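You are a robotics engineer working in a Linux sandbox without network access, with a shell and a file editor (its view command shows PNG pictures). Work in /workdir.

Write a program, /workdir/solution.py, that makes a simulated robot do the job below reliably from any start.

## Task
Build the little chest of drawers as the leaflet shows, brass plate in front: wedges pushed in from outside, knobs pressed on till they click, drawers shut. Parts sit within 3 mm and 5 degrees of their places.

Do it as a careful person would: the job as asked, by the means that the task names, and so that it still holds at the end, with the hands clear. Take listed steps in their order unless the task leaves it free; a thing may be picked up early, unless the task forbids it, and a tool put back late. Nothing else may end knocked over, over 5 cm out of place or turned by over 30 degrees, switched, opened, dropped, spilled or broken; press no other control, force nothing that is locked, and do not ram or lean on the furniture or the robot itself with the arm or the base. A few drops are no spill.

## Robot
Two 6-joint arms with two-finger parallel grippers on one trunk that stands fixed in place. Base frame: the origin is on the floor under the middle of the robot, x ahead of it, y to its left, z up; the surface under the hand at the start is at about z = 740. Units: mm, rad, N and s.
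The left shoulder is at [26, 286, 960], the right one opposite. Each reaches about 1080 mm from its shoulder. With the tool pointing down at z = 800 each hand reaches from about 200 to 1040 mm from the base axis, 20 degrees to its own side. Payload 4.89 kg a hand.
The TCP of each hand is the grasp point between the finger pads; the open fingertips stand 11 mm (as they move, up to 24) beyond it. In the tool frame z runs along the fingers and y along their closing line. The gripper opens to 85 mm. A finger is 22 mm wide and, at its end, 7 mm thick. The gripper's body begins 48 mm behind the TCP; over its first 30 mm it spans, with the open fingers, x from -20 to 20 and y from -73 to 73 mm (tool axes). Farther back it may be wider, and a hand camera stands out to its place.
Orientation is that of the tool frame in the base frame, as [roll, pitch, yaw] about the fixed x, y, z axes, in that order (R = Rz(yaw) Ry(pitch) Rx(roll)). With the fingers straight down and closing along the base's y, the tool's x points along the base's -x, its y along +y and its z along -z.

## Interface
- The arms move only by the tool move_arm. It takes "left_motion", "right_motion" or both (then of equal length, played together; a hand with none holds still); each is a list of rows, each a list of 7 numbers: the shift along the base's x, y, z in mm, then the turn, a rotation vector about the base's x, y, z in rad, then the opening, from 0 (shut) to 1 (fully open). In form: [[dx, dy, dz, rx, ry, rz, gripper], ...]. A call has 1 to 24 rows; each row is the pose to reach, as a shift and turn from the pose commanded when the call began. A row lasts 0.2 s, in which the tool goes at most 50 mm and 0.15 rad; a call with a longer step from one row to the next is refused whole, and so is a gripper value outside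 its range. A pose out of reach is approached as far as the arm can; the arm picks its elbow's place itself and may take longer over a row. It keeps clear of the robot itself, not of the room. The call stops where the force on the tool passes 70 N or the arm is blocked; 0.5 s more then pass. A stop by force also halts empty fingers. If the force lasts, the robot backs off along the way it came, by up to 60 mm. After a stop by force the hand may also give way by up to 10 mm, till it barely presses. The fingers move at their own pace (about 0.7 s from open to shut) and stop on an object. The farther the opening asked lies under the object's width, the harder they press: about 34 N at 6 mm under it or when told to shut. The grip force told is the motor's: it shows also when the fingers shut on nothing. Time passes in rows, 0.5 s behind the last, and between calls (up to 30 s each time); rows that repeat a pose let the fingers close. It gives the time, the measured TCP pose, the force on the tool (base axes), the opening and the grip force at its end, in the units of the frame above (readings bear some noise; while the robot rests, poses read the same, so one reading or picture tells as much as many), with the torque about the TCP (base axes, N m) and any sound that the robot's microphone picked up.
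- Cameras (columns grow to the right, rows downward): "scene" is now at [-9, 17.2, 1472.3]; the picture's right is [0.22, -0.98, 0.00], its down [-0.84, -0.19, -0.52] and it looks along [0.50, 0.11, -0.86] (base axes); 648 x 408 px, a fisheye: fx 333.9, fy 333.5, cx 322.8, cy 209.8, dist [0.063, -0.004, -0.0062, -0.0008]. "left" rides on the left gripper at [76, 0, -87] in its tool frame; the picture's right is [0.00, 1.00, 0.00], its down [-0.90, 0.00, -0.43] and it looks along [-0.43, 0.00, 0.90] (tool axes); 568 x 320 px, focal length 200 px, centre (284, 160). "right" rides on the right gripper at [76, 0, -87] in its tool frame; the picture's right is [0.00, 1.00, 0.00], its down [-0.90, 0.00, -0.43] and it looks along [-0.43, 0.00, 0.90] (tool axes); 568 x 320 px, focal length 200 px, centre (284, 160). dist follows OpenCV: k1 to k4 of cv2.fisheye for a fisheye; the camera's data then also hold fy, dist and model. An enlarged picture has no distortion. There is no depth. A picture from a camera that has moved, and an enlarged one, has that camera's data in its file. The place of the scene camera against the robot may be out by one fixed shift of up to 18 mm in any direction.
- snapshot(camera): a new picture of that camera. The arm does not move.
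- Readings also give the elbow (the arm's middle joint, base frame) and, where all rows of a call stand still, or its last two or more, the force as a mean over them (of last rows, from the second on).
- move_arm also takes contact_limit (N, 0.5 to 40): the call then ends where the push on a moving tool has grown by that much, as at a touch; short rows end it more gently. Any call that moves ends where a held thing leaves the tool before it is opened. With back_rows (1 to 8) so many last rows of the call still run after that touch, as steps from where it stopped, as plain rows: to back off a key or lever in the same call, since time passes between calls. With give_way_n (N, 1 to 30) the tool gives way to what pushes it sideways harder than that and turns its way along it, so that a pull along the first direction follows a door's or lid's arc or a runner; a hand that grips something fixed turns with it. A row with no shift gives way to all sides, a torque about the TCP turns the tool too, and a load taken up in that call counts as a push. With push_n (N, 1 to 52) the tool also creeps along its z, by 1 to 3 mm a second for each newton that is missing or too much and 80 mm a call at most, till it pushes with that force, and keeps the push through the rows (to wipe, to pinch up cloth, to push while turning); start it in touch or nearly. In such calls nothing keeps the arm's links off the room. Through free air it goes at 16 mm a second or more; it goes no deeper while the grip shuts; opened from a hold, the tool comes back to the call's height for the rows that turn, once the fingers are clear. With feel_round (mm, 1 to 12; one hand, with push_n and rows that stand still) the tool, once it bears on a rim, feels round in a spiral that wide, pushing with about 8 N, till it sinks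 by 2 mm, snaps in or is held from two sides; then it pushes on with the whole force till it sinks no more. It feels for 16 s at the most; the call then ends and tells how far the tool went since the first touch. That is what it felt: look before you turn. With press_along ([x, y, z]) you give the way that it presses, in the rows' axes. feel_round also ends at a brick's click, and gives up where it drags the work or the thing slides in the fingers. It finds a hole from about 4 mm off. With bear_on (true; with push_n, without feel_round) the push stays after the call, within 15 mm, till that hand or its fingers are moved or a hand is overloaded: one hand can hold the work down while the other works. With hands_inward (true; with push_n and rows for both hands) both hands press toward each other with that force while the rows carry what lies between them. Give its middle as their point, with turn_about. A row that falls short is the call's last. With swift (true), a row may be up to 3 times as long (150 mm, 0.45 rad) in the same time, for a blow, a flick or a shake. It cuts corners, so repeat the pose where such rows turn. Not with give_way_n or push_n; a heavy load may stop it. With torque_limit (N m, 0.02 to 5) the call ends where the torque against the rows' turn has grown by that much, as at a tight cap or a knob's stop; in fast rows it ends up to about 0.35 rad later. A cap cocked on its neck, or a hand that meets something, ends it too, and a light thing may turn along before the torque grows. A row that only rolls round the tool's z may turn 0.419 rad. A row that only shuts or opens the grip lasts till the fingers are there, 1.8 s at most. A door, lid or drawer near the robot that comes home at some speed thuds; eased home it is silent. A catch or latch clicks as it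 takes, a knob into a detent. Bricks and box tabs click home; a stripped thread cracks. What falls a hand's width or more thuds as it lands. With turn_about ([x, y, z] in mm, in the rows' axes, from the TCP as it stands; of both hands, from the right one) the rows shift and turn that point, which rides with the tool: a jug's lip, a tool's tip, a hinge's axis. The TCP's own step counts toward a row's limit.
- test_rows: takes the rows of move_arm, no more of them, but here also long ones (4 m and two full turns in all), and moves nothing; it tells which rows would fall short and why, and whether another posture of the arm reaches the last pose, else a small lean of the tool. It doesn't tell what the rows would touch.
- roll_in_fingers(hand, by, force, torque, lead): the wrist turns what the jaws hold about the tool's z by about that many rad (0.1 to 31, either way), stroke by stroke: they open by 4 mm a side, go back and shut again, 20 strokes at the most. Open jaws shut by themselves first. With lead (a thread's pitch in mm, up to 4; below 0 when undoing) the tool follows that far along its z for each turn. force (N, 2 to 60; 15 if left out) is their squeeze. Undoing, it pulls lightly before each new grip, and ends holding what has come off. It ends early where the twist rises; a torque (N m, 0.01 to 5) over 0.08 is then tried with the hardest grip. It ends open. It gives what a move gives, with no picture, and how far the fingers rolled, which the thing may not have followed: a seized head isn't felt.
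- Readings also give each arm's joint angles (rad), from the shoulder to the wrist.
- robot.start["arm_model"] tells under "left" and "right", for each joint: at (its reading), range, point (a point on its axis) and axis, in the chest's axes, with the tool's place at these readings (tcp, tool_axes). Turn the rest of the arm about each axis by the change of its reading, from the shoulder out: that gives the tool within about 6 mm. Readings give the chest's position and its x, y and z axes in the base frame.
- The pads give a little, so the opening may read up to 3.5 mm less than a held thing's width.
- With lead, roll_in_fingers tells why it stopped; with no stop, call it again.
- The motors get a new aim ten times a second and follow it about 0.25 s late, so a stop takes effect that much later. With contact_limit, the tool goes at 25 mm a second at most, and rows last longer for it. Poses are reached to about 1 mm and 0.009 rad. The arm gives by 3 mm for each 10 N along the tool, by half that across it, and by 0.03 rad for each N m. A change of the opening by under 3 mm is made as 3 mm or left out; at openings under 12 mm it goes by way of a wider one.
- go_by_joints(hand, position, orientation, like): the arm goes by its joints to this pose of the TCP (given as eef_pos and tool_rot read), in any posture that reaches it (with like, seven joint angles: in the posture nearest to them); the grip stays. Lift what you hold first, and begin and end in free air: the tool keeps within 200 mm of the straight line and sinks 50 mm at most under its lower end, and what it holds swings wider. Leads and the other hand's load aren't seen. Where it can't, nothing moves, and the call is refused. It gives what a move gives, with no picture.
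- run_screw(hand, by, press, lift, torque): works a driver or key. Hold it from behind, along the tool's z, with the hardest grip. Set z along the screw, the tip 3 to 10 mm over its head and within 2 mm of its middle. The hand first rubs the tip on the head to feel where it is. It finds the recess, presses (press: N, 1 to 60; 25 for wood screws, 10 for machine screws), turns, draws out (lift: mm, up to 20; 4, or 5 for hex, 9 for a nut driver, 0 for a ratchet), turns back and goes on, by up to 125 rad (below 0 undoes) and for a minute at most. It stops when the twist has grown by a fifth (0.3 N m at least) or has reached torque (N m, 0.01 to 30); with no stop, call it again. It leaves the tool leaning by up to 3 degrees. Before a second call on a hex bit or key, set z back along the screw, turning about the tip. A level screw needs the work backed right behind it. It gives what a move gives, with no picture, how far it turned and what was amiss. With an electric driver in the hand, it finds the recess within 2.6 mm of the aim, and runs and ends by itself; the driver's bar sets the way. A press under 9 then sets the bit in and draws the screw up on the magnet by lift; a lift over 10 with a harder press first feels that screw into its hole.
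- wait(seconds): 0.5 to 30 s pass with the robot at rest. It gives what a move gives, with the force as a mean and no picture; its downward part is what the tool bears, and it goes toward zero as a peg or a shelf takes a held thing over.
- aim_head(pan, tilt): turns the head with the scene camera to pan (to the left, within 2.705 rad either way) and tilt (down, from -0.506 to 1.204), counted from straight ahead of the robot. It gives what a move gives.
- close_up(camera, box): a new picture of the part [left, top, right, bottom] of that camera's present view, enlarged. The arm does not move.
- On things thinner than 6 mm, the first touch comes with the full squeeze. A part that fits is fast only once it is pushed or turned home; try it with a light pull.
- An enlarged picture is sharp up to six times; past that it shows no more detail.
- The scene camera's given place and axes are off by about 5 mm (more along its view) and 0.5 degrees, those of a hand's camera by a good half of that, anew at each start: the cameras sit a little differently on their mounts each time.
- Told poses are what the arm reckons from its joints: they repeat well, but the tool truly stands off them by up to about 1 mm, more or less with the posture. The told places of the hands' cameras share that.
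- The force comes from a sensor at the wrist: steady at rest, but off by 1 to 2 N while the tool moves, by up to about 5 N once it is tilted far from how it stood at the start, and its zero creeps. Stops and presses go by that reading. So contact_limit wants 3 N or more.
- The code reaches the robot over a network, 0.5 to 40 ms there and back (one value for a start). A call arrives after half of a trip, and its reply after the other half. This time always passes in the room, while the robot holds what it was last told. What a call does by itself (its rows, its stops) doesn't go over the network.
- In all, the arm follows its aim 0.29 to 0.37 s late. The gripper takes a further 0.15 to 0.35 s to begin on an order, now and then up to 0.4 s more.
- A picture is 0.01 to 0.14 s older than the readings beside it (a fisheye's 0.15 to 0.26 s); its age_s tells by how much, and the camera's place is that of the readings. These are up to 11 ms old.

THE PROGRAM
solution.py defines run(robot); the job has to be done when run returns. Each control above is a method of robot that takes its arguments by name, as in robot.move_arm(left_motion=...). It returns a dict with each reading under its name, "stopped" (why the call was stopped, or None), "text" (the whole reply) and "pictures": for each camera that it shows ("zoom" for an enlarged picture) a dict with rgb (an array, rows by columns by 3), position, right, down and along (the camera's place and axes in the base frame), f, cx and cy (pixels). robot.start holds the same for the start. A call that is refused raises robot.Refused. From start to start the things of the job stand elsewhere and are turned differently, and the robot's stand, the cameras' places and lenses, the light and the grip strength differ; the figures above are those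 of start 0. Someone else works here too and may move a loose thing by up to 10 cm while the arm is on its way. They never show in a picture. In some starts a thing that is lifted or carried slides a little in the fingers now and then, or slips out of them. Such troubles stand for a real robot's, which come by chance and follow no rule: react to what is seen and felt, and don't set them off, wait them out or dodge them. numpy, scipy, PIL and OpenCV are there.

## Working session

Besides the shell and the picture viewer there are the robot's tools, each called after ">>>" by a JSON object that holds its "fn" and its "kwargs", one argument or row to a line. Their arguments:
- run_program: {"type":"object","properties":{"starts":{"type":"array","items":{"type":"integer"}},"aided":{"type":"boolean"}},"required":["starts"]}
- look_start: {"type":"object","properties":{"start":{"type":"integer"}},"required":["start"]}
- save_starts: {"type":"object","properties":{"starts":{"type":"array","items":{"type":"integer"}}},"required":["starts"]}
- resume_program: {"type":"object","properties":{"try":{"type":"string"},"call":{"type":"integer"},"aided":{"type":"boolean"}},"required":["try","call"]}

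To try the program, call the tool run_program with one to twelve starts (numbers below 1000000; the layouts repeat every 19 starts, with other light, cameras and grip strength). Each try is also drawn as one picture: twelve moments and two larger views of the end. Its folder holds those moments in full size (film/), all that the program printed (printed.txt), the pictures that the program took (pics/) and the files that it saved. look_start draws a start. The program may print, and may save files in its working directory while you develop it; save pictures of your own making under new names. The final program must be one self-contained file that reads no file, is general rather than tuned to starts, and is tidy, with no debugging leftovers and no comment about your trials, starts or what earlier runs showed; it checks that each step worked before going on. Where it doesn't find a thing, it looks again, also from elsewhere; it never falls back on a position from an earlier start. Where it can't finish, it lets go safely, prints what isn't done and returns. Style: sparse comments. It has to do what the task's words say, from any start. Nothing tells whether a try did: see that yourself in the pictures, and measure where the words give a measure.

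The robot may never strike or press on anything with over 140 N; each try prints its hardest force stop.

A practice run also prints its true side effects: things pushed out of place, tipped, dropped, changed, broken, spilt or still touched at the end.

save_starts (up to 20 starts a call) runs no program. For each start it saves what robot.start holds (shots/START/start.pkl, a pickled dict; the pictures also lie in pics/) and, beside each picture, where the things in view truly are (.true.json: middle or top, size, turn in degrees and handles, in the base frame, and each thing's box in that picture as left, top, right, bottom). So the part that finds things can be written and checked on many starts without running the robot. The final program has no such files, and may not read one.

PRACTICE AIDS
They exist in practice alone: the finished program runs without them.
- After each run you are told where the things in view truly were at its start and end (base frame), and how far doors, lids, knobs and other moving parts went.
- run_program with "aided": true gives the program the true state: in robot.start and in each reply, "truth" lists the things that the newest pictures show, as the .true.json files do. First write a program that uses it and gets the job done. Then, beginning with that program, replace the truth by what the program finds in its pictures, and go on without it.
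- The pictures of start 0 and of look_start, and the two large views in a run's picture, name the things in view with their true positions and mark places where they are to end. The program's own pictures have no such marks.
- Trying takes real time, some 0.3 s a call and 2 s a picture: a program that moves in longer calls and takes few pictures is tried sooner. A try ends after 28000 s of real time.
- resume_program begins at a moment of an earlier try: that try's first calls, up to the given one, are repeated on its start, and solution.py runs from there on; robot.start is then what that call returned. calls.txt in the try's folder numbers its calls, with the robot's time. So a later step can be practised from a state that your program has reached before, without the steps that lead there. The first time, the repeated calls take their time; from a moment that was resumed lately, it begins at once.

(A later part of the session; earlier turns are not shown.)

```bash
cd /workdir; cat src/f_arm.py src/g_hand.py
```

```text
# ---------------------------------------------------------------- the arms

SPAN = 85.0
UPPER_ARM, FOREARM, WRIST_OFFSET, WRIST_LINK, TOOL_LENGTH = 425.0, 392.0, 134.0, 100.0, 242.0
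TRUNK = Body([box((-300, 180), both(560), (0, 800)), box((-200, 70), both(120), (0, 1550))])
PALM = Body([box(both(20), both(40), (-140, -48))])


def fingertip(opening):
    """How far the fingertips stand beyond the tool point."""
    return np.interp(opening, (0, 13, 30, 51, 60, 73, 85), (24.1, 24.7, 23.7, 20.9, 19.0, 15.4, 11.2))


@functools.lru_cache(None)
def gripper(least, most):
    """The room that the gripper takes at all openings between the two."""
    tip, inner, outer = fingertip(least), least / 2, most / 2
    solids = [hull(box(both(20), both(outer + 22), (tip - 45,)), box(both(20), both(max(outer + 30, 48)), (tip - 62,)),
                   box(both(20), both(62 + outer / 4), (-78,))),
              hull(ring(40, -78, 8), ring(48, -95, 8), ring(48, -140, 8)),
              hull(box((35,), both(24), (-122, -98)), box((97,), both(24), (-77,)), box((108,), both(24), (-101, -122)))]
    for side in (1, -1):
        solids += [box(both(11), (side * inner, side * (outer + 7)), (tip - 8, tip)),
                   box(both(11), (side * inner, side * (outer + 13.5)), (tip - 36, tip - 7.5)),
                   hull(box(both(11), (side * inner, side * (outer + 13.5)), (tip - 32,)),
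                        box(both(15), (side * inner, side * (outer + 30)), (tip - 43, tip - 56)))]
    return Body(solids)


@functools.lru_cache(None)
def fingers(opening):
    return Body(gripper(opening, opening).solids[3:])


class Posture:
    """The elbow-up posture of an arm for one tool pose or an array of them."""

    def __init__(self, shoulder, tools):
        side, along = np.sign(shoulder[1]), tools[..., :3, 2]
        self.shoulder, self.tools = shoulder, tools
        self.wrist = tools[..., :3, 3] - TOOL_LENGTH * along
        x, y = np.moveaxis(self.wrist - shoulder, -1, 0)[:2]
        pan = np.arctan2(y, x) + side * np.arcsin(WRIST_OFFSET / np.maximum(np.hypot(x, y), WRIST_OFFSET))
        self.outward = side * np.stack([-np.sin(pan), np.cos(pan), 0 * pan], -1)
        self.link = side * unit(np.cross(along, self.outward))
        self.line = self.wrist - WRIST_LINK * self.link + WRIST_OFFSET * self.outward - shoulder
        self.spare = UPPER_ARM + FOREARM - np.linalg.norm(self.line, axis=-1)
        self.roll = np.degrees(np.arctan2((self.link * tools[..., :3, 1]).sum(-1), -(self.link * tools[..., :3, 0]).sum(-1)))
        self.tilt = np.degrees(np.arccos(np.clip(-along[..., 2], -1, 1)))
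        self.possible = (self.spare > 10) & (self.spare < 600) & (np.abs(self.roll) < 168) & (self.tilt < 66)

    def strain(self):
        cost = 3 * np.exp(-self.spare.clip(0) / 35) + 0.2 * (self.roll / 120) ** 2 + (self.roll / 165) ** 10
        return np.where(self.possible, cost, np.inf)

    def arm_balls(self):
        """Centres and radii of balls that cover the arm down to the gripper."""
        length = np.linalg.norm(self.line)
        ahead = (UPPER_ARM ** 2 - FOREARM ** 2 + length ** 2) / (2 * length)
        up = np.sign(self.shoulder[1]) * unit(np.cross(self.line, self.outward))
        elbow = self.shoulder + self.line * ahead / length + up * np.sqrt(max(UPPER_ARM ** 2 - ahead ** 2, 0))
        end, inward, along = self.shoulder + self.line, -WRIST_OFFSET * self.outward, self.tools[:3, 2]
        links = [(self.shoulder + inward, elbow + inward, 70, 8), (elbow + inward, elbow, 70, 3), (elbow, end, 52, 9),
                 (end - 0.1 * inward, end + inward, 50, 5), (end + inward - 20 * self.link, self.wrist, 50, 4),
                 (self.wrist - 20 * along, self.wrist + 100 * along, 48, 5)]
        return np.vstack([np.c_[np.linspace(a, b, count), np.full(count, radius)] for a, b, radius, count in links])

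    def balls(self, opening):
        hand = np.array([(0, 0, -105, 50), (0, 0, -62, 32), (80, 0, -99, 38), (48, 0, -110, 28)]
                        + [ball for y in (1, -1) for ball in ((0, y * 46, -62, 32), (0, y * (opening / 2 + 14), -25, 26),
                                                              (0, y * (opening / 2 + 5), 8, 20))], float)
        return np.vstack([self.arm_balls(), np.c_[place(self.tools, hand[:, :3]), hand[:, 3]]])


def ball_gap(some, others):
    return (cdist(some[:, :3], others[:, :3]) - some[:, 3:] - others[:, 3]).min()


def straight(a, b, length=45.0, angle=7.5):
    """Poses from a, left out, to b, in steps of at most that length and angle."""
    distance, degrees = gap_between(a, b)
    count, step = int(max(distance / length, degrees / angle)) + 1, step_between(a, b)
    return [moved(a, step * (i + 1) / count) for i in range(count)]


class Room:
    """The free room for one hand among the things, the table, the wall behind it and the other arm."""
    ENOUGH = 20.0

    def __init__(self, hand, table, things, other_arm=None):
        self.hand, self.table, self.other_arm = hand, table, other_arm
        self.clouds = [place(pose, shape.cloud).T.astype(np.float32) for shape, pose in things]
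        self.bounds = np.array([(*place(pose, shape.middle), shape.radius) for shape, pose in things]).reshape(-1, 4)

    def near(self, point, reach):
        close = np.linalg.norm(self.bounds[:, :3] - point, axis=1) < self.bounds[:, 3] + reach
        return np.hstack([self.clouds[i] for i in np.flatnonzero(close)] + [np.zeros((3, 0), np.float32)])

    def body_gap(self, body, pose, enough=ENOUGH):
        back = inv(pose).astype(np.float32)
        points = back[:3, :3] @ self.near(place(pose, body.middle), body.radius + enough) + back[:3, 3:]
        return body.gap_to(points, min(enough, place(pose, body.corners)[:, 2].min() - TABLE + 1.1))

    def tightness(self, body, pose):
        """A cost that grows as the body comes near to the things."""
        back = inv(pose).astype(np.float32)
        points = back[:3, :3] @ self.near(place(pose, body.middle), body.radius + 6) + back[:3, 3:]
        return 1.5 * np.exp(1 - body.gap_to(points, 6) / 1.5)

    def arm_gap(self, tool):
        """The arm's least gap, less a margin for what the balls leave out."""
        posture = Posture(self.hand.shoulder, tool)
        if not posture.possible:
            return -np.inf
        balls = posture.balls(SPAN / 2)
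        wrist = balls[17:-10]
        gaps = [(wrist[:, 2] - wrist[:, 3]).min() - TABLE - 15, -(TRUNK.depth(balls[17:, :3]) + balls[17:, 3]).max() - 10]
        if self.table is not None:
            gaps.append((self.table.high[1] - place(inv(self.table.pose), balls[:, :3])[:, 1] - balls[:, 3]).min())
        if self.other_arm is not None:
            gaps.append(ball_gap(balls, self.other_arm) - 5)
        points = self.near(posture.wrist, 200).T[::6]
        if len(points):
            gaps.append((cdist(wrist[:, :3], points).min(1) - wrist[:, 3]).min() - 8)
        return min(gaps)

    def gap(self, tool, body, load=None):
        return min(self.body_gap(body, tool), self.arm_gap(tool), self.body_gap(load[0], tool @ load[1]) if load else np.inf)

    def clears(self, tool, body):
        return self.body_gap(body, tool, 1.6) > 1.5 and self.arm_gap(tool) > 1.5

    def swing(self, a, b):
        """Poses from a to b on a straight line, the tool turning as the wrist's joints do."""
        rolls = [Posture(self.hand.shoulder, pose).roll for pose in (a, b)]
        poses = [a]
        for share in np.linspace(0, 1, 2 + int(max(abs(rolls[1] - rolls[0]), gap_between(a, b)[1]) / 25))[1:]:
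            pose = a + share * (b - a)
            along = unit(pose[:3, 2])
            across = unit(np.cross(along, X))
            pose[:3, :3] = np.c_[np.cross(across, along), across, along]
            poses.append(pose @ turn(Z, np.interp(share, (0, 1), rolls) - Posture(self.hand.shoulder, pose).roll))
        path, last, travelled = [], a, 0.0
        fine = [pose for p, q in zip(poses, poses[1:]) for pose in straight(p, q, 10, 1.7)]
        for before, pose in zip([a] + fine, fine):
            if np.any(np.array(gap_between(last, pose)) > (48, 8.3)):
                path.append(before)
                last = before
        return path + [b]

    def path(self, a, b, body, load=None):
        """A free way from a to b that rises no higher than it must."""
        ends = min(self.gap(a, body, load), self.gap(b, body, load))
        for need, height, pull in itertools.product((np.clip(ends - 1, 8, 14), 4), (0, 30, 60, 100, 150, 210, 280), (0, 90, 200)):
            level = max(a[2, 3], b[2, 3]) + height
            tops = [shift(*(pull * unit((self.hand.shoulder - pose[:3, 3]) * (1, 1, 0)))) @ raised(pose, level - pose[2, 3])
                    for pose in (a, b)]
            if not Posture(self.hand.shoulder, np.array(tops)).possible.all():
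                continue
            middle = self.swing(*tops)
            if all(self.gap(pose, body, load) > need for pose in middle[:-1] + tops):
                legs = straight(a, tops[0], 24), straight(tops[1], b, 24)
                if all(self.gap(pose, body, load) > min(ends - 1, need, 6) for pose in legs[0] + legs[1]):
                    return straight(a, tops[0]) + middle + straight(tops[1], b)
        raise Failed(f'no free way for the {self.hand.name} hand')


class Link:
    """The robot and its latest readings."""

    def __init__(self, robot):
        self.robot, self.readings, self.rested, self.clicks = robot, robot.start, True, 0

    def call(self, name, **arguments):
        count_call()
        try:
            reply = getattr(self.robot, name)(**arguments)
        except self.robot.Refused as refusal:
            raise Failed(f'the robot refused: {refusal}') from None
        truly(reply, name)
        self.clicks += any(line.startswith('heard') and ('snap' in line or 'click' in line) for line in reply['text'].splitlines())
        if 'left_eef_pos' in reply:
            self.readings = {key: value for key, value in reply.items() if key not in ('pictures', 'truth')}
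            self.rested = name == 'wait'
        return reply

    def rest(self):
        """Lets the arms creep to their end, so that the readings go with the next picture."""
        if not self.rested:
            self.call('wait', seconds=0.6)

    def close_up(self, camera, box):
        return self.call('close_up', camera=camera, box=[int(round(edge)) for edge in box])['pictures']['zoom']


class Head:
    """The head's camera, whose told place is put right by what the hands see."""
    DOUBT = np.array([12, 12, 5, 0.008, 0.008, 0.008])

    def __init__(self, link):
        self.link, self.view, self.rise, self.error, self.anchors = link, None, 0.0, np.zeros(6), {}

    def look(self):
        self.link.call('aim_head', pan=0.0, tilt=0.9)
        self.link.rest()
        self.view = View(stitched([self.link.close_up('scene', (left, top, left + 190, top + 190))
                                   for left in (138, 318) for top in (25, 205)]))
        self.view.colours = Colours(self.view, table_tint(self.view.rgb))
        return self.amend(self.error)

    def amend(self, error):
        self.error, self.view.pose = error, moved(raised(self.view.told, self.rise), error)
        return self.view

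    def learn(self, things):
        """Learns from the things that are sure, and shifts the others to match."""
        seen = [thing for thing in things if thing.pixel is not None]
        self.anchors.update({thing: np.r_[thing.pixel, thing.middle] for thing in seen if thing.sure})
        pairs = np.reshape(list(self.anchors.values()), (-1, 5))

        def misses(error):
            return np.r_[error / self.DOUBT, (self.amend(error).project(pairs[:, 2:]) - pairs[:, :2]).ravel()]

        self.amend(least_squares(misses, self.error, x_scale=self.DOUBT, loss='soft_l1', f_scale=2.0).x)
        for thing in seen:
            if not thing.sure:
                thing.pose = shift(*self.view.on_plane(thing.pixel, thing.middle[2]) - thing.middle) @ thing.pose


class Hand:
    def __init__(self, link, name):
        start = link.robot.start
        self.link, self.name = link, name
        self.shoulder = np.add(start['chest position'], start['arm_model'][name]['point'][0])
        self.berth = shift(360, np.sign(self.shoulder[1]) * 450, 1100) @ pointing()
        self.camera = View(start['pictures'][name])
        self.mount = inv(self.pose) @ self.camera.told
        self.lens, self.tint = None, None
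        self.aim, self.opening = self.pose, SPAN
        self.thing, self.grip, self.hold, self.source = None, None, None, None
        self.way_out, self.mishaps = None, collections.Counter()

    def reading(self, name):
        return np.array(self.link.readings[f'{self.name}_{name}'], float)

    @property
    def pose(self):
        pose = shift(*self.reading('eef_pos'))
        pose[:3, :3] = Rotation.from_euler('xyz', self.reading('tool_rot')).as_matrix()
        return pose

    @property
    def width(self):
        return float(self.reading('grip_width'))

    @property
    def body(self):
        width = round(self.width if self.thing else self.opening)
        return gripper(width, width)

    @property
    def load(self):
        return (self.thing.shape, self.grip) if self.thing else None

    def balls(self):
        return Posture(self.shoulder, self.pose).balls(self.width)

    def holds(self):
        return self.width > 2.5

    def follow(self, poses, opening=None, loaded=False, **options):
        """Moves through the poses; tells whether a touch ended the move."""
        self.opening = self.opening if opening is None else opening
        for first in range(0, len(poses), 20):
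            part = poses[first:first + 20]
            rows = [[*map(float, step_between(self.aim, pose)), float(np.clip(self.opening / SPAN, 0, 1))] for pose in part]
            reply = self.link.call('move_arm', **{f'{self.name}_motion': rows}, **options)
            heard(reply)
            astray = gap_between(self.pose, part[-1])[0] > (25 if loaded else 6)
            self.aim = self.pose if reply['stopped'] or astray or 'push_n' in options else part[-1]
            if self.thing and (not self.holds() or 'left the tool' in (reply['stopped'] or '')):
                raise Failed(f'the {self.thing.kind} slipped out of the {self.name} hand')
            if options and (reply['stopped'] or astray):
                return True
            if reply['stopped'] or astray:
                raise Failed(f"the {self.name} hand was stopped: {reply['stopped'] or 'it fell short'}")
        return False

    def glide(self, pose, opening=None, pace=24.0, **options):
        return self.follow(straight(self.aim, pose, pace) + [pose], opening, **options)

    def corrected(self, pose):
        """The aim that takes out the arm's present lag on the way to the pose."""
        return moved(pose, step_between(self.pose, self.aim))

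    def settle(self, pose, tolerance=0.45, **options):
        if self.glide(pose, **options):
            raise Failed(f'the {self.name} hand met something on its way')
        for _ in range(3):
            distance, angle = gap_between(self.pose, pose)
            if distance < tolerance and angle < 0.2:
                break
            self.follow([self.corrected(pose)] * 2)

    def withdraw(self):
        """Leaves a tight place, or one at which the hand presses."""
        if self.way_out is not None:
            pose, self.way_out = self.way_out, None
            self.glide(pose, pace=10, loaded=True)
            self.aim = self.aim if gap_between(self.aim, self.pose)[0] < 3 else self.pose

    def feel_in(self, start, end, force, nudges, tolerance=3.5):
        """Goes from start to end, with one nudge after the other where it meets a rim; tells whether it got there."""
        for k, nudge in enumerate(nudges):
            self.settle(nudge @ start, **({} if k else {'contact_limit': 10}))
            self.glide(self.corrected(nudge @ end), pace=3, contact_limit=force)
            note('   feel', step_between(nudge @ end, self.pose)[:3], self.reading('ft_force'))
            if gap_between(self.pose, nudge @ end)[0] < tolerance:
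                return True
        return False

    def press(self, direction, force, depth):
        """Pushes on by up to the depth till it meets that force, then gives way till it barely presses."""
        free = self.reading('ft_force')
        self.glide(shift(*depth * direction) @ self.aim, pace=1.2, contact_limit=force)
        for _ in range(4):
            load = (free - self.reading('ft_force')) @ direction
            note('   press', load)
            if load < 2.5:
                break
            self.follow([shift(*-direction * load / 4.5) @ self.aim], loaded=True)
        self.aim = self.pose

    def set_fingers(self, opening):
        self.follow([self.aim], opening)

    def equip(self, view, tool):
        """Notes in the view what the hand itself hides."""
        view.blockers = [(fingers(round(self.width)), tool, 0.3), (PALM, tool, 0.0)]
        return view

    def imagined(self, tool):
        """The camera's view from that tool pose, with no picture in it."""
        view = copy.copy(self.camera)
        view.pose = tool @ self.mount
        return self.equip(view, tool)

    def look(self, points=None):
        """A picture, enlarged to the points if there are any."""
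        self.link.rest()
        if points is None:
            picture = self.link.call('snapshot', camera=self.name)['pictures'][self.name]
        else:
            pixels, size = self.imagined(self.pose).project(points), self.camera.size
            box = np.clip([pixels.min(0) - 3, pixels.max(0) + 3], 0, size)
            half = np.maximum((box[1] - box[0]) / 2, size / 11)
            middle = np.clip(box.mean(0), half, size - half)
            picture = self.link.close_up(self.name, np.r_[middle - half, middle + half])
        view = View({**picture, 'position': place(self.pose, self.mount[:3, 3])}, LEVEL if self.lens is None else self.lens)
        if self.tint is None:
            self.tint = table_tint(view.rgb)
        view.colours = Colours(view, self.tint)
        return self.equip(view, self.pose)
```

```bash
cd /workdir; cat src/h_grasp.py
```

```text
# ---------------------------------------------------------------- grasps

class Hold:
    """A way to pinch a part: along an axis through a point, which lies so deep in the pads and so far off their middle."""

    def __init__(self, point, axis, width, depths, slides=(0,), play=10.0, cost=0.0):
        self.width, self.opening = width, min(width + play, SPAN)
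        self.body = gripper(round(width + 3.2, 1), self.opening)
        self.tips = box(both(11), both(width / 2), (fingertip(width),))
        grips, costs = [], []
        for closing, angle in itertools.product((axis, -axis), range(0, 360, 5)):
            along = place(turn(axis, angle), np.roll(np.abs(axis), 1))
            frame = shift(*point)
            frame[:3, :3] = np.c_[np.cross(closing, along), closing, along]
            for depth, slide in itertools.product(depths, slides):
                grips.append(frame @ shift(-slide, 0, depth - fingertip(width)))
                costs.append(cost + 0.2 * abs(depth - depths[0]) + 0.05 * abs(slide))
        self.grips, self.costs = np.array(grips), np.array(costs)


SIDE_HOLDS = [Hold((0, 0, 102), X, 12, (14, 9)), Hold((0, 0, 100), Y, 36, (4, 1, -2), (0, -4, 4), cost=4)]
HOLDS = {
    'plinth': [Hold((x, -1, 0), X, 51.4, (6,), play=5.6) for x in both(32)],
    'rack': [Hold((x, 0, 0), X, 46.6, (6,), play=6.3) for x in both(30)],
    'knob block': [Hold((0, 0, -6), axis, 68, (6,), (0, -12, 12), play=9) for axis in (X, Y)],
    'left side': SIDE_HOLDS,
    'right side': SIDE_HOLDS,
    'partition': [Hold((0, 0, 70), X, 12, (12, 7)), Hold((0, 0, 68), Y, 80, (4, 1, -2), (0, -4, 4), cost=4)],
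    'back': [Hold((x, 0, 71), Y, 6, (12, 7, 3), play=10, cost=0.03 * abs(x) - 0.6) for x in (*both(22), *both(32), *both(43))],
    'cover': [Hold((0, 0, 24), Y, 16, (9, 6, 3), play=14)],
    'wedge': [Hold((-15, 0, 7), Y, 14, (2, 3.5, 0.5), (0, -3, 3, -5, 5)), Hold((0, 0, 4), X, 43.9, (1, -1), cost=1)],
    'shelf': [Hold((0, -27, 4), X, 58.3, (3.3, 2.3, 1.3, 0.3), play=9),
              Hold((0, 0, 4), X, 58.3, (3.3,), cost=0.3), Hold((0, 0, 4), Y, 80, (3.3,), cost=2)],
    'drawer': [Hold((0, -27, 24), X, 50.9, (8, 3, 0), play=9), Hold((0, 0, 21), X, 50.9, (6, 0), cost=0.3),
               Hold((0, 27, 24), X, 50.9, (6, 0), cost=1), Hold((0, 0, 18), Y, 80, (3, -3), cost=2)],
    'knob': [Hold((0, 0, 12.5), X, 15, (7, 5.5, 4, 2.5), (0, -2, 2, -4, 4, -6, 6), play=8),
             Hold((0, 0, 12.5), X, 15, (1.6, 1.1), (0, 1.4, 2.2, 2.8), play=8, cost=1.3),
             Hold((0, 0, 5), Z, 26, (5, 3), (0, -3, 3, -6, 6), play=7, cost=1)],
}

# Turns that leave a part as it was.
ALIKE = collections.defaultdict(lambda: [LEVEL], {
    'partition': [LEVEL, turn(Z, 180)], 'back': [LEVEL, turn(Z, 180)], 'cover': [LEVEL, turn(Z, 180)],
    'shelf': [a @ b for a in (LEVEL, turn(Z, 180)) for b in (LEVEL, shift(z=8) @ turn(Y, 180))],
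    'knob': [turn(Z, angle) for angle in range(0, 360, 15)],
})

# How a part goes in. How far short of home it meets the chest, is surely inside, and is let go;
# the lean of the tool towards the chest; the play above its bed; the force that tells of a rim.
Fitting = collections.namedtuple('Fitting', 'run inside short lean play force')
FITTINGS = {
    **dict.fromkeys(('left side', 'right side', 'partition'), Fitting(13, -1.5, 0, 0, 0, 16)),
    'back': Fitting(86, 78.5, 0, 0, 0, 16), 'cover': Fitting(33, -1.5, 0, 0, 0, 20), 'wedge': Fitting(30, 13, 13, 15, 1.2, 6),
    'shelf': Fitting(80, 69, 38, 10, 0.35, 6), 'drawer': Fitting(90, 69, 42, 20, 0.35, 6), 'knob': Fitting(8, 1.5, 0, 40, 0, 5),
}
# Where the fingertips push a part home.
FACES = {'wedge': (-21.9, 0, 6.5), 'shelf': (0, -40, 4), 'drawer': (0, -40, 12), 'knob': (0, 0, 18)}
HOVER = 45.0
FIRM = 12.0

Plan = collections.namedtuple('Plan', 'hand thing hold grip alike goal cost')


def backed(tool, distance):
    return tool @ shift(z=-distance)


def grasp_plan(scene, hands, things, goals, way=-Z, lean=0, run=0, goal_costs=0.0):
    """The cheapest way for one of the hands to take one of the things and bring it to one of the goals, or None.

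    Going in at a goal takes a run along the way."""
    kind, goals, options = things[0].kind, np.array(goals), []
    for hand, hold in itertools.product(hands, HOLDS[kind]):
        puts = Posture(hand.shoulder, goals[:, None] @ hold.grips)
        if way[2] < -0.5:
            off = puts.tilt / 25
        else:
            off = np.degrees(np.arccos(np.clip(puts.tools[..., :3, 2] @ pointing(heading_of(way), lean)[:3, 2], -1, 1))) / 12
        camera_ahead = puts.tools[..., :3, 0] @ (way * (1, 1, 0)) > 0.1
        put_costs = puts.strain() + np.where(off < 3, off ** 2, np.inf) + (1 + lean / 8) * camera_ahead
        put_costs += np.reshape(goal_costs, (-1, 1))
        usable = np.flatnonzero(np.isfinite(put_costs.min(0)))
        for thing in things:
            picks = Posture(hand.shoulder, (thing.pose @ np.array(ALIKE[kind]))[:, None] @ hold.grips[usable])
            pick_costs = picks.strain() + (picks.tilt / 45) ** 2 + 2 * hand.mishaps[kind]
            pick_costs[(picks.tools[..., 2, :3] @ hold.tips.T).min(-1) + picks.tools[..., 2, 3] < TABLE + 0.5] = np.inf
            totals = hold.costs[usable] + pick_costs.min(0) + put_costs[:, usable].min(0)
            options += [(totals[k], hand, thing, hold, usable[k], pick_costs[:, k], put_costs[:, usable[k]])
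                        for k in np.flatnonzero(np.isfinite(totals))]

    @functools.lru_cache(None)
    def room(hand, *without):
        other = hands[hand is hands[0]]
        return Room(hand, scene.table, scene.besides(*without), Posture(other.shoulder, other.berth).balls(SPAN))

    @functools.lru_cache(None)
    def can_put(hand, thing, hold, i, goal):
        passing = [goals[goal], *straight(goals[goal], shift(*-way * (run + 20)) @ goals[goal], 20)]
        tools = [pose @ hold.grips[i] for pose in passing] + [backed(goals[goal] @ hold.grips[i], 30)]
        return (all(room(hand, thing, *scene.riders(thing)).clears(tool, hold.body) for tool in tools)
                and (not run or all(room(hand, thing, *scene.all('plinth')).body_gap(thing.shape, pose, 2) > 1 for pose in passing)))

    def can_pick(hand, thing, hold, i, alike):
        tool = thing.pose @ ALIKE[kind][alike] @ hold.grips[i]
        return all(room(hand).clears(pose, hold.body) for pose in (tool, backed(tool, 15), backed(tool, HOVER), raised(tool, 30), raised(tool, 70)))

    def first(costs, most, fits):
        return next((k for k in np.argsort(costs)[:most] if np.isfinite(costs[k]) and fits(k)), None)

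    best = None
    for total, hand, thing, hold, i, pick_costs, put_costs in sorted(options, key=lambda option: option[0])[:2000]:
        if best and total > best.cost - 0.5:
            break
        goal = first(put_costs, 3, functools.partial(can_put, hand, thing, hold, i))
        alike = None if goal is None else first(pick_costs, 12, functools.partial(can_pick, hand, thing, hold, i))
        if alike is not None:
            ends = thing.pose @ ALIKE[kind][alike], goals[goal]
            cost = hold.costs[i] + pick_costs[alike] + put_costs[goal] + sum(
                room(hand, thing, *scene.riders(thing)).tightness(hold.body, end @ hold.grips[i]) for end in ends)
            if not best or cost < best.cost:
                best = Plan(hand, thing, hold, hold.grips[i], ALIKE[kind][alike], goal, cost)
    return best


def distances(thing, spots, heading, *areas):
    """How far the thing is from rectangles (middle, half size) laid at each of the spots."""
    points = place(thing.pose, thing.shape.points[::1 + len(thing.shape.points) // 100])
    local = place(turn(Z, -heading), points[None] - spots[:, None])[..., :2]
    return [np.linalg.norm((np.abs(local - middle) - half).clip(0), axis=2).min(1) for middle, half in areas]


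def best_site(scene, hands):
    """Where the chest stands with its front towards the robot and room to work, and the parts that are in the way there."""
    chest = scene.all('plinth')[0]
    spots = box(np.arange(500, 800, 12), np.arange(-160, 340, 12), (TABLE + 18,))
    tools = [(0, shift(-90, 0, 115) @ pointing(0, 15)), (0, shift(64, 0, 180) @ pointing(90)),
             (1, shift(90, 0, 115) @ pointing(180, 15)), (1, shift(-32, -70, 30) @ pointing(90, 42)),
             (1, shift(-32, -90, 80) @ pointing(90, 10))]
    upright = [shift(x, 0, 30) @ pointing(heading) for x in both(32) for heading in both(90)]
    best = np.inf, None, []
    for heading in np.arange(min(heading_of(scene.table.pose[:3, 0]), -90) - 10, -64, 7.5):
        sites = np.array([shift(*spot) for spot in spots]) @ turn(Z, heading)
        cost = 0.002 * np.linalg.norm(spots - chest.pose[:3, 3], axis=1)
        cost += sum(Posture(hands[side].shoulder, sites @ tool).strain() for side, tool in tools)
        cost += np.min([Posture(hand.shoulder, chest.pose @ grip).strain() + Posture(hand.shoulder, sites @ grip).strain()
                        for hand in hands for grip in upright], axis=0)
        for corners, least in ((box(both(96), both(56), (0,)), 25), (box(both(60), (-140,), (0,)), -200)):
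            margin = scene.table.margin(spots[:, None] + place(turn(Z, heading), corners)).min(1)
            cost += np.where(margin > least, 2 * np.exp(-margin.clip(-40) / 40), np.inf)
        hindrances = {}
        for thing in scene.things:
            if thing is not chest:
                beside, ahead = distances(thing, spots, heading, ((0, 0), (96, 56)), ((0, -120), (65, 65)))
                weight, reach = {'leaflet': (5, 45), 'cover': (2, 20)}.get(thing.kind, (4, 25))
                hindrance = np.where(beside > 10, weight * np.exp(-beside / reach), np.inf)
                hindrance += {'cover': 0, 'drawer': 2, 'wedge': 0.5}.get(thing.kind, 6) * np.exp(-ahead / 15)
                if thing.kind in ('drawer', 'wedge', 'shelf', 'cover'):
                    hindrances[thing] = hindrance
                    hindrance = hindrance.clip(max=3)
                cost += hindrance
        i = cost.argmin()
        if cost[i] < best[0]:
            best = cost[i], sites[i], [thing for thing, hindrance in hindrances.items() if hindrance[i] > 3]
    note('site', best[0], [t.kind for t in best[2]])
    if best[1] is None:
        raise Failed('there is no room for the chest')
    return best[1:]
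```

```bash
cd /workdir; sed -n 1,230p src/i_crew.py
```

```text
# ---------------------------------------------------------------- the crew

TROUBLES = Failed, ValueError, cv2.error


def swollen(thing, margin):
    """Corners of the thing's box, grown sideways."""
    corners = place(thing.pose, thing.shape.corners)
    return (corners[:, None] + box(both(margin), both(margin), (0,))).reshape(-1, 3)


def nudges(frame, way):
    """Small shifts across a way that is given in the frame's axes, the first of them none."""
    steps = np.array([(0, 0), (0, 1), (0, -1), (1, 0), (-1, 0), (1, 1), (-1, -1), (1, -1), (-1, 1)])
    return [shift(*step) for step in 1.1 * steps @ frame[:3, :3].T[np.abs(way) < 0.5]]


class Crew:
    """Both hands and the head: getting about, looking and handling."""

    def __init__(self, robot):
        self.link = Link(robot)
        self.head = Head(self.link)
        self.hands = [Hand(self.link, name) for name in ('left', 'right')]
        self.scene = Scene()
        self.lost_at, self.streak, self.slid = None, 0, set()

    @property
    def chest(self):
        if not self.scene.all('plinth'):
            raise Failed('the plinth is not to be seen')
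        return self.scene.all('plinth')[0]

    def other(self, hand):
        return self.hands[hand is self.hands[0]]

    def forget(self, thing):
        self.scene.things.remove(thing)
        self.lost_at = thing.middle
        return Failed(f'the {thing.kind} is not where it was')

    # ---- getting about

    def room(self, hand, *without):
        return Room(hand, self.scene.table, self.scene.besides(*without), self.other(hand).balls())

    def room_beside(self, hand, passing):
        """The room that is left for the hand while the other one passes through the poses."""
        other = self.other(hand)
        busy = np.vstack([Posture(other.shoulder, pose).balls(other.width + 10) for pose in passing + [other.pose]])
        held = [(other.thing.shape, other.pose @ other.grip)] if other.thing else []
        return Room(hand, self.scene.table, self.scene.besides() + held, busy)

    def route(self, hand, pose, opening=None):
        widths = sorted(round(width) for width in (hand.width, hand.width if opening is None else opening))
        return self.room(hand).path(hand.aim, pose, gripper(*widths), hand.load) + [pose]

    def travel(self, hand, pose, opening=None):
        hand.follow(self.route(hand, pose, opening), opening)

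    def park(self, hand):
        if gap_between(hand.pose, hand.berth)[0] > 10:
            self.travel(hand, hand.berth)

    def make_way(self, hand):
        try:
            self.park(self.other(hand))
        except Failed:
            self.park(hand)
            self.park(self.other(hand))

    def park_both(self):
        self.make_way(self.hands[0])
        self.park(self.hands[0])

    # ---- looking

    def overview(self):
        """Brings what is known up to date from the head's camera; returns the things found anew."""
        self.park_both()
        head, scene, known = self.head, self.scene, list(self.scene.things)
        view = head.look()
        if scene.table is None:
            rough = Scene(Table(view))
            rough.find_leaflet(view)
            for pose in rough.search(view, 'plinth', rise=15):
                fit = Fit([view], SHAPES['plinth'], pose, leeway((30, 30, 30), (0, 0, 2)), search=False)
                head.rise = TABLE + 18 - fit.pose[2, 3]
            scene.table = Table(head.amend(head.error))
        scene.review(view)
        scene.discover(view)
        for thing in scene.things:
            if thing not in known:
                thing.pixel = view.project(thing.middle)
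        for thing in known:
            if thing not in scene.things:
                head.anchors.pop(thing, None)
                self.lost_at = thing.middle
        show('overview', view, scene.besides())
        note('missing', {k: scene.missing(k) for k in scene.wanted if scene.missing(k)}, 'gone', [t.kind for t in known if t not in scene.things])
        head.learn(scene.things)
        return [thing for thing in scene.things if thing not in known]

    def viewpoint(self, hand, point, heading, tilt, distance):
        """A free tool pose near the one wished for from which the camera sees the point."""
        room = self.room(hand)
        for farther, lean, aside in itertools.product((0, 50), (tilt, tilt - 15, tilt + 15), (0, 20, -20, 45, -45)):
            tool = pointing(heading + aside, lean)
            sight = place(tool @ turn(Y, -17), Z)
            tool = shift(*(point - (distance + farther) * sight - place(tool, hand.mount[:3, 3]))) @ tool
            if room.gap(tool, hand.body) > 15 and Posture(hand.shoulder, tool).strain() < 2:
                return tool
        return None

    def visit(self, point, tilt, distance, heading=None):
        """Takes an empty hand to look at the point; returns that hand, or None."""
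        for hand in sorted(self.hands, key=lambda hand: np.linalg.norm(point - hand.shoulder)):
            if not hand.thing:
                self.make_way(hand)
                tool = self.viewpoint(hand, point, heading_of(point - hand.shoulder) if heading is None else heading, tilt, distance)
                if tool is not None:
                    with contextlib.suppress(Failed):
                        self.travel(hand, tool)
                        return hand
        return None

    def confirm(self, thing):
        """Keeps a thing that the head has found only if a hand sees it too."""
        hand = self.visit(thing.middle, 5, 240 + thing.shape.radius)
        if hand is None:
            self.scene.things.remove(thing)
        else:
            with contextlib.suppress(Failed):
                self.inspect(hand, thing)

    def hunt(self):
        """Looks with the hands' cameras for what is missing, first round where something was lost."""
        scene, spots = self.scene, box(np.arange(300, 1000, 170), np.arange(-510, 600, 170), (TABLE,))
        hints = [self.lost_at, *(block.middle for block in scene.all('knob block') if scene.missing('knob')), (600, 0)]
        centre = next(np.r_[hint[:2], TABLE] for hint in hints if hint is not None)
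        spots = sorted(spots[scene.table.margin(spots) > -30], key=lambda spot: np.linalg.norm(spot - centre))
        for spot, heading in [(centre, heading + 25 * self.streak) for heading in (-25, -115, 65)] + [(spot, None) for spot in spots]:
            if not any(scene.missing(kind) > 0 for kind in COLOUR if kind != 'leaflet'):
                return
            hand = self.visit(spot, 5, 300, heading)
            if hand:
                view = hand.look(spot + box(both(115), both(115), (0,)))
                scene.discover(view)
                show('hunt', view, scene.besides())

    def calibrate(self, hand):
        """Finds how the hand's camera sits on its mount, from several views of the plinth."""
        self.make_way(hand)
        chest, sightings = self.chest, []
        for aside, tilt, distance in ((0, 5, 290), (-95, 15, 230), (0, 30, 220), (95, 15, 230)):
            tool = self.viewpoint(hand, chest.middle, heading_of(chest.middle - hand.shoulder) + aside, tilt, distance)
            if tool is None:
                continue
            self.travel(hand, tool)
            slack = 10 if self.head.anchors else 28
            view = hand.look(swollen(chest, slack + 5))
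            fit = Fit([view], chest.shape, chest.pose, leeway((slack, slack, 10), (1, 1, 3)), self.scene.besides(chest))
            show('calibrate', view, [(chest.shape, fit.pose)])
            if self.scene.sureness(view, chest, fit) < 0.5:
                raise self.forget(chest)
            if not chest.sure:
                chest.pose, chest.sure = shift(*(fit.pose - chest.pose)[:2, 3]) @ chest.pose, True
                self.head.learn(self.scene.things)
            sightings.append((view, fit))
        if len(sightings) < 2:
            raise Failed(f'the {hand.name} hand cannot get a view of the plinth')
        lens, pose, discord = calibrated(sightings, [2.5, 2.5, 5, 0.005, 0.005, 0.005], TABLE + 18)
        note('lens', hand.name, len(sightings), step_between(LEVEL, lens) * [1, 1, 1, 57, 57, 57], pose[:3, 3], discord)
        if discord > 8:
            raise self.forget(chest)
        hand.lens, chest.pose = lens, pose
        self.head.learn(self.scene.things)
        self.scene.table = Table(self.head.view)

    def inspect(self, hand, thing):
        """Takes the poses of the thing and its neighbours from the hand's camera."""
        slack = 7 if self.head.anchors or thing.sure else 26
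        view = hand.look(swollen(thing, slack + 23))
        spin = (0.3, 0.3, 0 if thing.kind == 'knob' and thing.pose[2, 2] > 0.9 else 8)
        fit = Fit([view], thing.shape, thing.pose, leeway((slack, slack, 1.5), spin), self.scene.besides(thing))
        note('  inspect', thing.kind, self.scene.sureness(view, thing, fit), fit.count, step_between(thing.pose, fit.pose) * [1, 1, 1, 57, 57, 57])
        if self.scene.sureness(view, thing, fit) < 0.4:
            show('lost ' + thing.kind, view, self.scene.besides())
            self.scene.mirages += [] if thing.sure else [(thing.kind, thing.middle)]
            raise self.forget(thing)
        self.scene.move(thing, fit.pose)
        thing.sure = True
        self.head.learn(self.scene.things)
        self.scene.touch_up(view, thing)
        show('inspect ' + thing.kind, view, self.scene.besides())

    def watch(self, hand, passing, thing, rank=0):
        """Takes the hand to where its camera best adds to what the other one sees of a part."""
        worker, room, chest = self.other(hand), self.room_beside(hand, passing), self.chest
        shape, pose = thing.shape, worker.pose @ worker.grip if worker.thing else thing.pose
        point, options = place(pose, shape.middle) - 0.3 * shape.radius * Z, []
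        own = edge_slopes(worker.imagined(worker.pose), shape, pose, self.scene.besides(thing))
        for heading, (tilt, above), distance in itertools.product(range(0, 360, 20), ((10, 10), (30, 5), (45, 0)), (230, 310)):
            tool = pointing(heading, tilt)
            sight = place(tool @ turn(Y, -25 - above), Z)
            tool = shift(*(point - distance * sight - place(tool, hand.mount[:3, 3]))) @ tool
            strain = Posture(hand.shoulder, tool).strain()
            if strain < 2.5 and room.gap(tool, hand.body) > 18:
                view = hand.imagined(tool)
                view.blockers.append((worker.body, worker.pose, 0.0))
                part = edge_slopes(view, shape, pose, self.scene.besides(thing))
                base = edge_slopes(view, SHAPES['plinth'], chest.pose, self.scene.besides(chest, thing) + [(shape, pose)])
                if len(part) >= 35:
                    options.append((np.log([doubt_left(np.vstack([own, part])), doubt_left(base)]) @ (0.5, 0.25) + 0.15 * strain, tool))
        note('  watch', len(options), np.array(sorted(option[0] for option in options)[:3]))
        tools = [tool for _, tool in sorted(options, key=lambda option: option[0])[:7]]
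        for tool in np.roll(tools, -rank, axis=0):
            with contextlib.suppress(Failed):
                return self.travel(hand, tool)
        self.park(hand)

    def measure(self, hand, thing, slot, shifts, turns, frame, slips=((), ())):
        """Takes the poses of a part and of the chest, either of which may have made one of its slips, from the hands' pictures.

        Tells whether the other hand saw the part."""
        chest, views = self.chest, {}
        near, around = place(chest.pose @ slot, thing.shape.corners), place(chest.pose, chest.shape.points)
        points = np.vstack([place(thing.pose, thing.shape.corners), near, around[cdist(around, near).min(1) < 45]])
        for k, eye in enumerate((hand, self.other(hand))):
```

```bash
cd /workdir; sed -n 231,460p src/i_crew.py
```

```text
            view = eye.imagined(eye.pose)
            if k == 0 or view.shows(points).mean() > 0.6 and np.linalg.norm(view.eye - thing.middle) < 400:
                views[k] = eye.look(points)
                views[k].blockers.append((self.other(eye).body, self.other(eye).pose, 0.0))
        pair, rest, fits = (thing, chest), self.scene.besides(thing, chest), {}
        guesses, lever = [thing.pose, chest.pose], (thing.pose - frame)[:3, 3]
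        wide = leeway(np.maximum(shifts, 3), np.maximum(turns, 1), frame, lever), leeway((14, 14, 3), (0.5, 0.5, 4))
        for i in (1, 0):
            found = self.scene.pinpoint(views, pair[i], rest + [(pair[1 - i].shape, pair[1 - i].pose)], slips[i], wide[i])
            if not found:
                for k in views: show(f'lost {pair[i].kind} {k}', views[k], [(one.shape, one.pose) for one in pair])
                raise Failed(f'the {pair[i].kind} is not to be seen')
            for k, fit in found.items():
                fits[k, i], pair[i].pose = fit, fit.pose
        spreads = [leeway(shifts, turns, frame, lever), leeway((14, 14, 1), (0.2, 0.2, 4))]
        poses = reconciled(views, fits, guesses, spreads)
        fits = {(k, i): Fit([views[k]], pair[i].shape, poses[k, i], CLOSE, rest + [(pair[1 - i].shape, poses[k, 1 - i])], search=False)
                for k, i in fits}
        poses = reconciled(views, fits, guesses, spreads)
        thing.pose, chest.pose, chest.pixel, chest.sure = poses[0, 0], poses[0, 1], None, True
        note('  measure', (step_between(guesses[0], thing.pose) * [1, 1, 1, 57, 57, 57]).round(1), step_between(guesses[1], chest.pose)[:3].round(1), step_between(poses[0, 0], poses[1, 0])[:3].round(1))
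        for k in views: show(f'{thing.kind} {k}', views[k], [(pair[i].shape, poses[k, i]) for i in (0, 1)])
        return (1, 0) in fits

    def examine(self, hand, slot, shoves=()):
        """Measures how the fingers hold their part, which takes the other hand's view; tells whether that showed it."""
        self.link.rest()
        thing, pinch, slack = hand.thing, hand.pose @ shift(z=16), 9 + 4 * min(self.streak, 2)
        slips = [shift(z=-12)] + [pinch @ turn(Y, angle) @ inv(pinch) for angle in (*both(14), *both(28))]
        for starts in ((slips, shoves), ((), ()), ((), ())):
            before = thing.pose = hand.pose @ hand.grip
            seen = self.measure(hand, thing, slot, (slack, 1, slack), (0.8, 8, 0.8), pinch, starts)
            if not seen:
                thing.pose = before
            hand.grip = inv(hand.pose) @ thing.pose
            if np.all(np.array(gap_between(before, thing.pose)) < 4):
                break
        return seen

    # ---- handling

    def grasp(self, plan):
        hand, thing, hold = plan.hand, plan.thing, plan.hold
        note('take', thing.kind, hand.name, plan.cost, thing.pose[:3, 3])
        self.make_way(hand)
        hand.mishaps[thing.kind] += 1
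        self.travel(hand, backed(thing.pose @ plan.alike @ plan.grip, HOVER), hold.opening)
        hand.mishaps[thing.kind] -= 1
        self.inspect(hand, thing)
        tool = thing.pose @ plan.alike @ plan.grip
        if self.room(hand).body_gap(hold.body, tool) < 0.3:
            raise Failed(f'the fingers have no room at the {thing.kind}')
        hand.hold, hand.way_out, thing.pixel = hold, backed(tool, HOVER), None
        hand.settle(backed(tool, 22), 0.6)
        hand.glide(hand.corrected(tool), pace=5, contact_limit=6)
        note('  at grasp', step_between(tool, hand.pose)[:3], hand.reading('ft_force'))
        if gap_between(hand.pose, tool)[0] > 2.5:
            hand.mishaps[thing.kind] += 1
            raise self.forget(thing)
        # Shutting on nothing would drive the fingertips into the table.
        hand.set_fingers(max(hold.width - 7, 0))
        note('  width', hand.width, hand.reading('ft_force'))
        if not hand.holds() or not -4.5 < hand.width - hold.width < 3.5:
            hand.set_fingers(hold.opening)
            hand.mishaps[thing.kind] += 1
            raise self.forget(thing)
        hand.grip = shift(*place(inv(hand.pose), tool[:3, 3]) * (1, 0, 1)) @ inv(plan.grip)
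        hand.thing, hand.source, hand.way_out, hand.opening = thing, thing.pose @ plan.alike, None, 0
        self.scene.remove(thing)

    def take(self, plan):
        self.grasp(plan)
        plan.hand.glide(raised(plan.hand.aim, 30), pace=10)

    def let_go(self, hand):
        thing, thing.pose = hand.thing, hand.pose @ hand.grip
        hand.thing, hand.way_out = None, backed(hand.aim, HOVER)
        self.scene.add(thing)
        hand.set_fingers(hand.hold.opening)
        hand.withdraw()

    def set_down(self, hand, pose):
        thing, tool = hand.thing, pose @ inv(hand.grip)
        self.make_way(hand)
        self.travel(hand, raised(tool, 25))
        hand.way_out = hand.aim
        in_seat = any(gap_between(seat, pose)[0] < 10 for seat in self.scene.seats(thing.kind))
        hand.feel_in(raised(tool, 25), raised(tool, -2), 6, nudges(pose, Z) if in_seat else [LEVEL], 6.5)
        note('  down', (hand.pose @ hand.grip)[2, 3] - pose[2, 3], hand.reading('ft_force'))
        self.let_go(hand)
        thing.pose = pose
        self.inspect(hand, thing)

    def bring(self, plan, pose):
        """Carries a thing to the pose; the rack or the block is slid there, once at most, with what stands in it."""
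        hand, thing = plan.hand, plan.thing
        if thing.kind not in SEATS:
            self.take(plan)
            return self.set_down(hand, pose)
        riders = {part: inv(thing.pose) @ part.pose for part in self.scene.riders(thing)}
        self.grasp(plan)
        self.slid.add(thing.kind)
        try:
            hand.follow(straight(hand.aim, pose @ inv(hand.grip), 4, 2), contact_limit=15)
            note('  dragged', step_between(pose, hand.pose @ hand.grip) * [1, 1, 1, 57, 57, 57], hand.reading('ft_force'))
        finally:
            self.let_go(hand)
            for part, seat in riders.items():
                part.pose, part.pixel = thing.pose @ seat, None
        self.inspect(hand, thing)

    def carry(self, thing, pose):
        plan = grasp_plan(self.scene, self.hands, [thing], [pose])
        if plan is None:
            raise Failed(f'there is no way to move the {thing.kind}')
        self.bring(plan, pose)

    def free_spots(self, thing, site):
        """A few spots on the table with room round them, clear of the chest's site and within reach of both hands."""
        spots = box(np.arange(330, 800, 15), np.arange(-400, 400, 15), (TABLE,))
        spots = spots[self.scene.table.margin(spots) > thing.shape.radius + 20]
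        taken = self.scene.besides(thing) + [(SHAPES['cover'], site @ shift(y=y)) for y in (0, -110)]
        points = np.vstack([place(pose, shape.cloud[::8]) for shape, pose in taken] + [self.scene.clutter(self.head.view)])
        room = cdist(spots[:, :2], points[:, :2]).min(1) - thing.shape.radius
        reach = np.max([np.linalg.norm((spots - hand.shoulder)[:, :2], axis=1) for hand in self.hands], axis=0)
        cost = 4 * np.exp(-room / 30) + np.exp((reach - 860) / 50) + 0.002 * np.linalg.norm(spots - thing.middle, axis=1)
        chosen = []
        for i in np.argsort(cost):
            if room[i] > 8 and len(chosen) < 2 and all(np.linalg.norm(spots[i] - spot) > 90 for spot in chosen):
                chosen.append(spots[i])
        if not chosen:
            raise Failed(f'there is no room for the {thing.kind}')
        return chosen

    def other_poses(self, thing):
        """Lists of poses to which the thing might be brought, the easiest list first."""
        middle = shift(*thing.middle[:2])
        if thing.kind not in SEATS:
            spots = self.free_spots(thing, self.chest.pose)
            rests = [inv(middle) @ thing.pose] + [resting(thing.shape, rest) for rest in RESTS.get(thing.kind, [])[:3]]
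            return [[shift(*spot[:2]) @ turn(Z, heading) @ rest for spot in spots for heading in range(0, 360, 30)] for rest in rests]
        room = Room(None, None, self.scene.besides(thing, *self.scene.riders(thing)))
        steps = [np.zeros(3)] + [place(turn(Z, heading), 34 * X) for heading in range(0, 360, 45)]
        poses = [shift(*step) @ middle @ turn(Z, angle) @ inv(middle) @ thing.pose for step in steps for angle in (0, -12, 12, -22, 22)]
        poses = [pose for pose in poses[1:] if self.scene.table.margin(place(pose, thing.shape.corners)).min() > 5
                 and all(room.body_gap(thing.shape, raised(one, 6), 6) > 4 for one in straight(thing.pose, pose, 12))]
        return [poses] if poses and thing.kind not in self.slid else []

    def rearrange(self, mover, cost_of, limit):
        """Brings the mover to where the cost is lowest, if that and the move stay under the limit; tells whether it did."""
        home = mover.pose
        if grasp_plan(self.scene, self.hands, [mover], [home]) is None:
            return False
        for poses in self.other_poses(mover):
            costs = []
            for pose in poses:
                self.scene.move(mover, pose)
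                costs.append(cost_of())
            self.scene.move(mover, home)
            plan = grasp_plan(self.scene, self.hands, [mover], poses, goal_costs=costs)
            note('  rearrange', mover.kind, limit, min(costs), plan and plan.cost)
            if plan and plan.cost < limit:
                self.bring(plan, poses[plan.goal])
                return True
            if plan:
                break
        return False

    def ease(self, thing, judge, limit):
        """Moves the thing, the rack that it stands in, or the block that crowds it, for a plan cheaper than the limit."""
        def cost_of_plan():
            plan = judge([thing])
            return plan.cost if plan else np.inf

        def crowding():
            return 8 * np.exp(block.shape.depth(place(inv(block.pose) @ thing.pose, thing.shape.cloud)).max() / 15)

        for holder in self.scene.things:
            if thing in self.scene.riders(holder):
                return self.rearrange(holder, cost_of_plan, limit)
        for block in self.scene.all('knob block'):
            if crowding() > 4 and self.rearrange(block, crowding, limit):
                return True
        return self.rearrange(thing, cost_of_plan, limit)

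    def eased_plan(self, things, judge):
        """The judge's plan for one of the things, after up to two moves that make it easier."""
        for moves in range(3):
            plan = judge(things)
            limit = plan.cost - 1 if plan else np.inf
            if limit < 4.5 or moves == 2 or not any(self.ease(thing, judge, limit) for thing in things):
                return plan

    def steady(self, hand, passing):
        """Holds the chest down by its handle, clear of the other hand's poses; tells whether there was room for that."""
        top, room, options = self.chest.pose @ shift(z=HEIGHT + 34), self.room_beside(hand, passing), []
        for heading, tilt, spin in itertools.product(range(0, 360, 30), (0, 20, 35, 48), range(0, 360, 90)):
            tool = pointing(heading, tilt) @ turn(Z, spin)
            tips = place(tool, box(both(11), both(7), (fingertip(0),)))
            tool = shift(*top[:3, 3] - tips[tips[:, 2] < tips[:, 2].min() + 0.1].mean(0)) @ tool
            posture = Posture(hand.shoulder, tool)
            if posture.possible:
                crowding = 8 * np.exp(-ball_gap(posture.balls(0), room.other_arm) / 25)
                options.append((posture.strain() + (tilt / 30) ** 2 + crowding, tool))
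        free = (tool for _, tool in sorted(options, key=lambda option: option[0]) if room.gap(raised(tool, 8), gripper(0, 0)) > 6)
        for tool in itertools.islice(free, 6):
            try:
                path = self.route(hand, raised(tool, 18), 0)
            except Failed:
                continue
            hand.follow(path, 0)
            hand.way_out = raised(tool, 30)
            hand.glide(raised(tool, -8), pace=4, contact_limit=6)
            if hand.pose[2, 3] < tool[2, 3] - 6:
                raise Failed('the fingers did not meet the handle')
            hand.follow([hand.aim] * 12, push_n=32, press_along=[0.0, 0.0, -1.0], bear_on=True)
            note('  steady', step_between(tool, hand.pose)[:3], hand.reading('ft_force'), Posture(hand.shoulder, tool).tilt)
            return True
        note('  NO STEADY')
        return False
```

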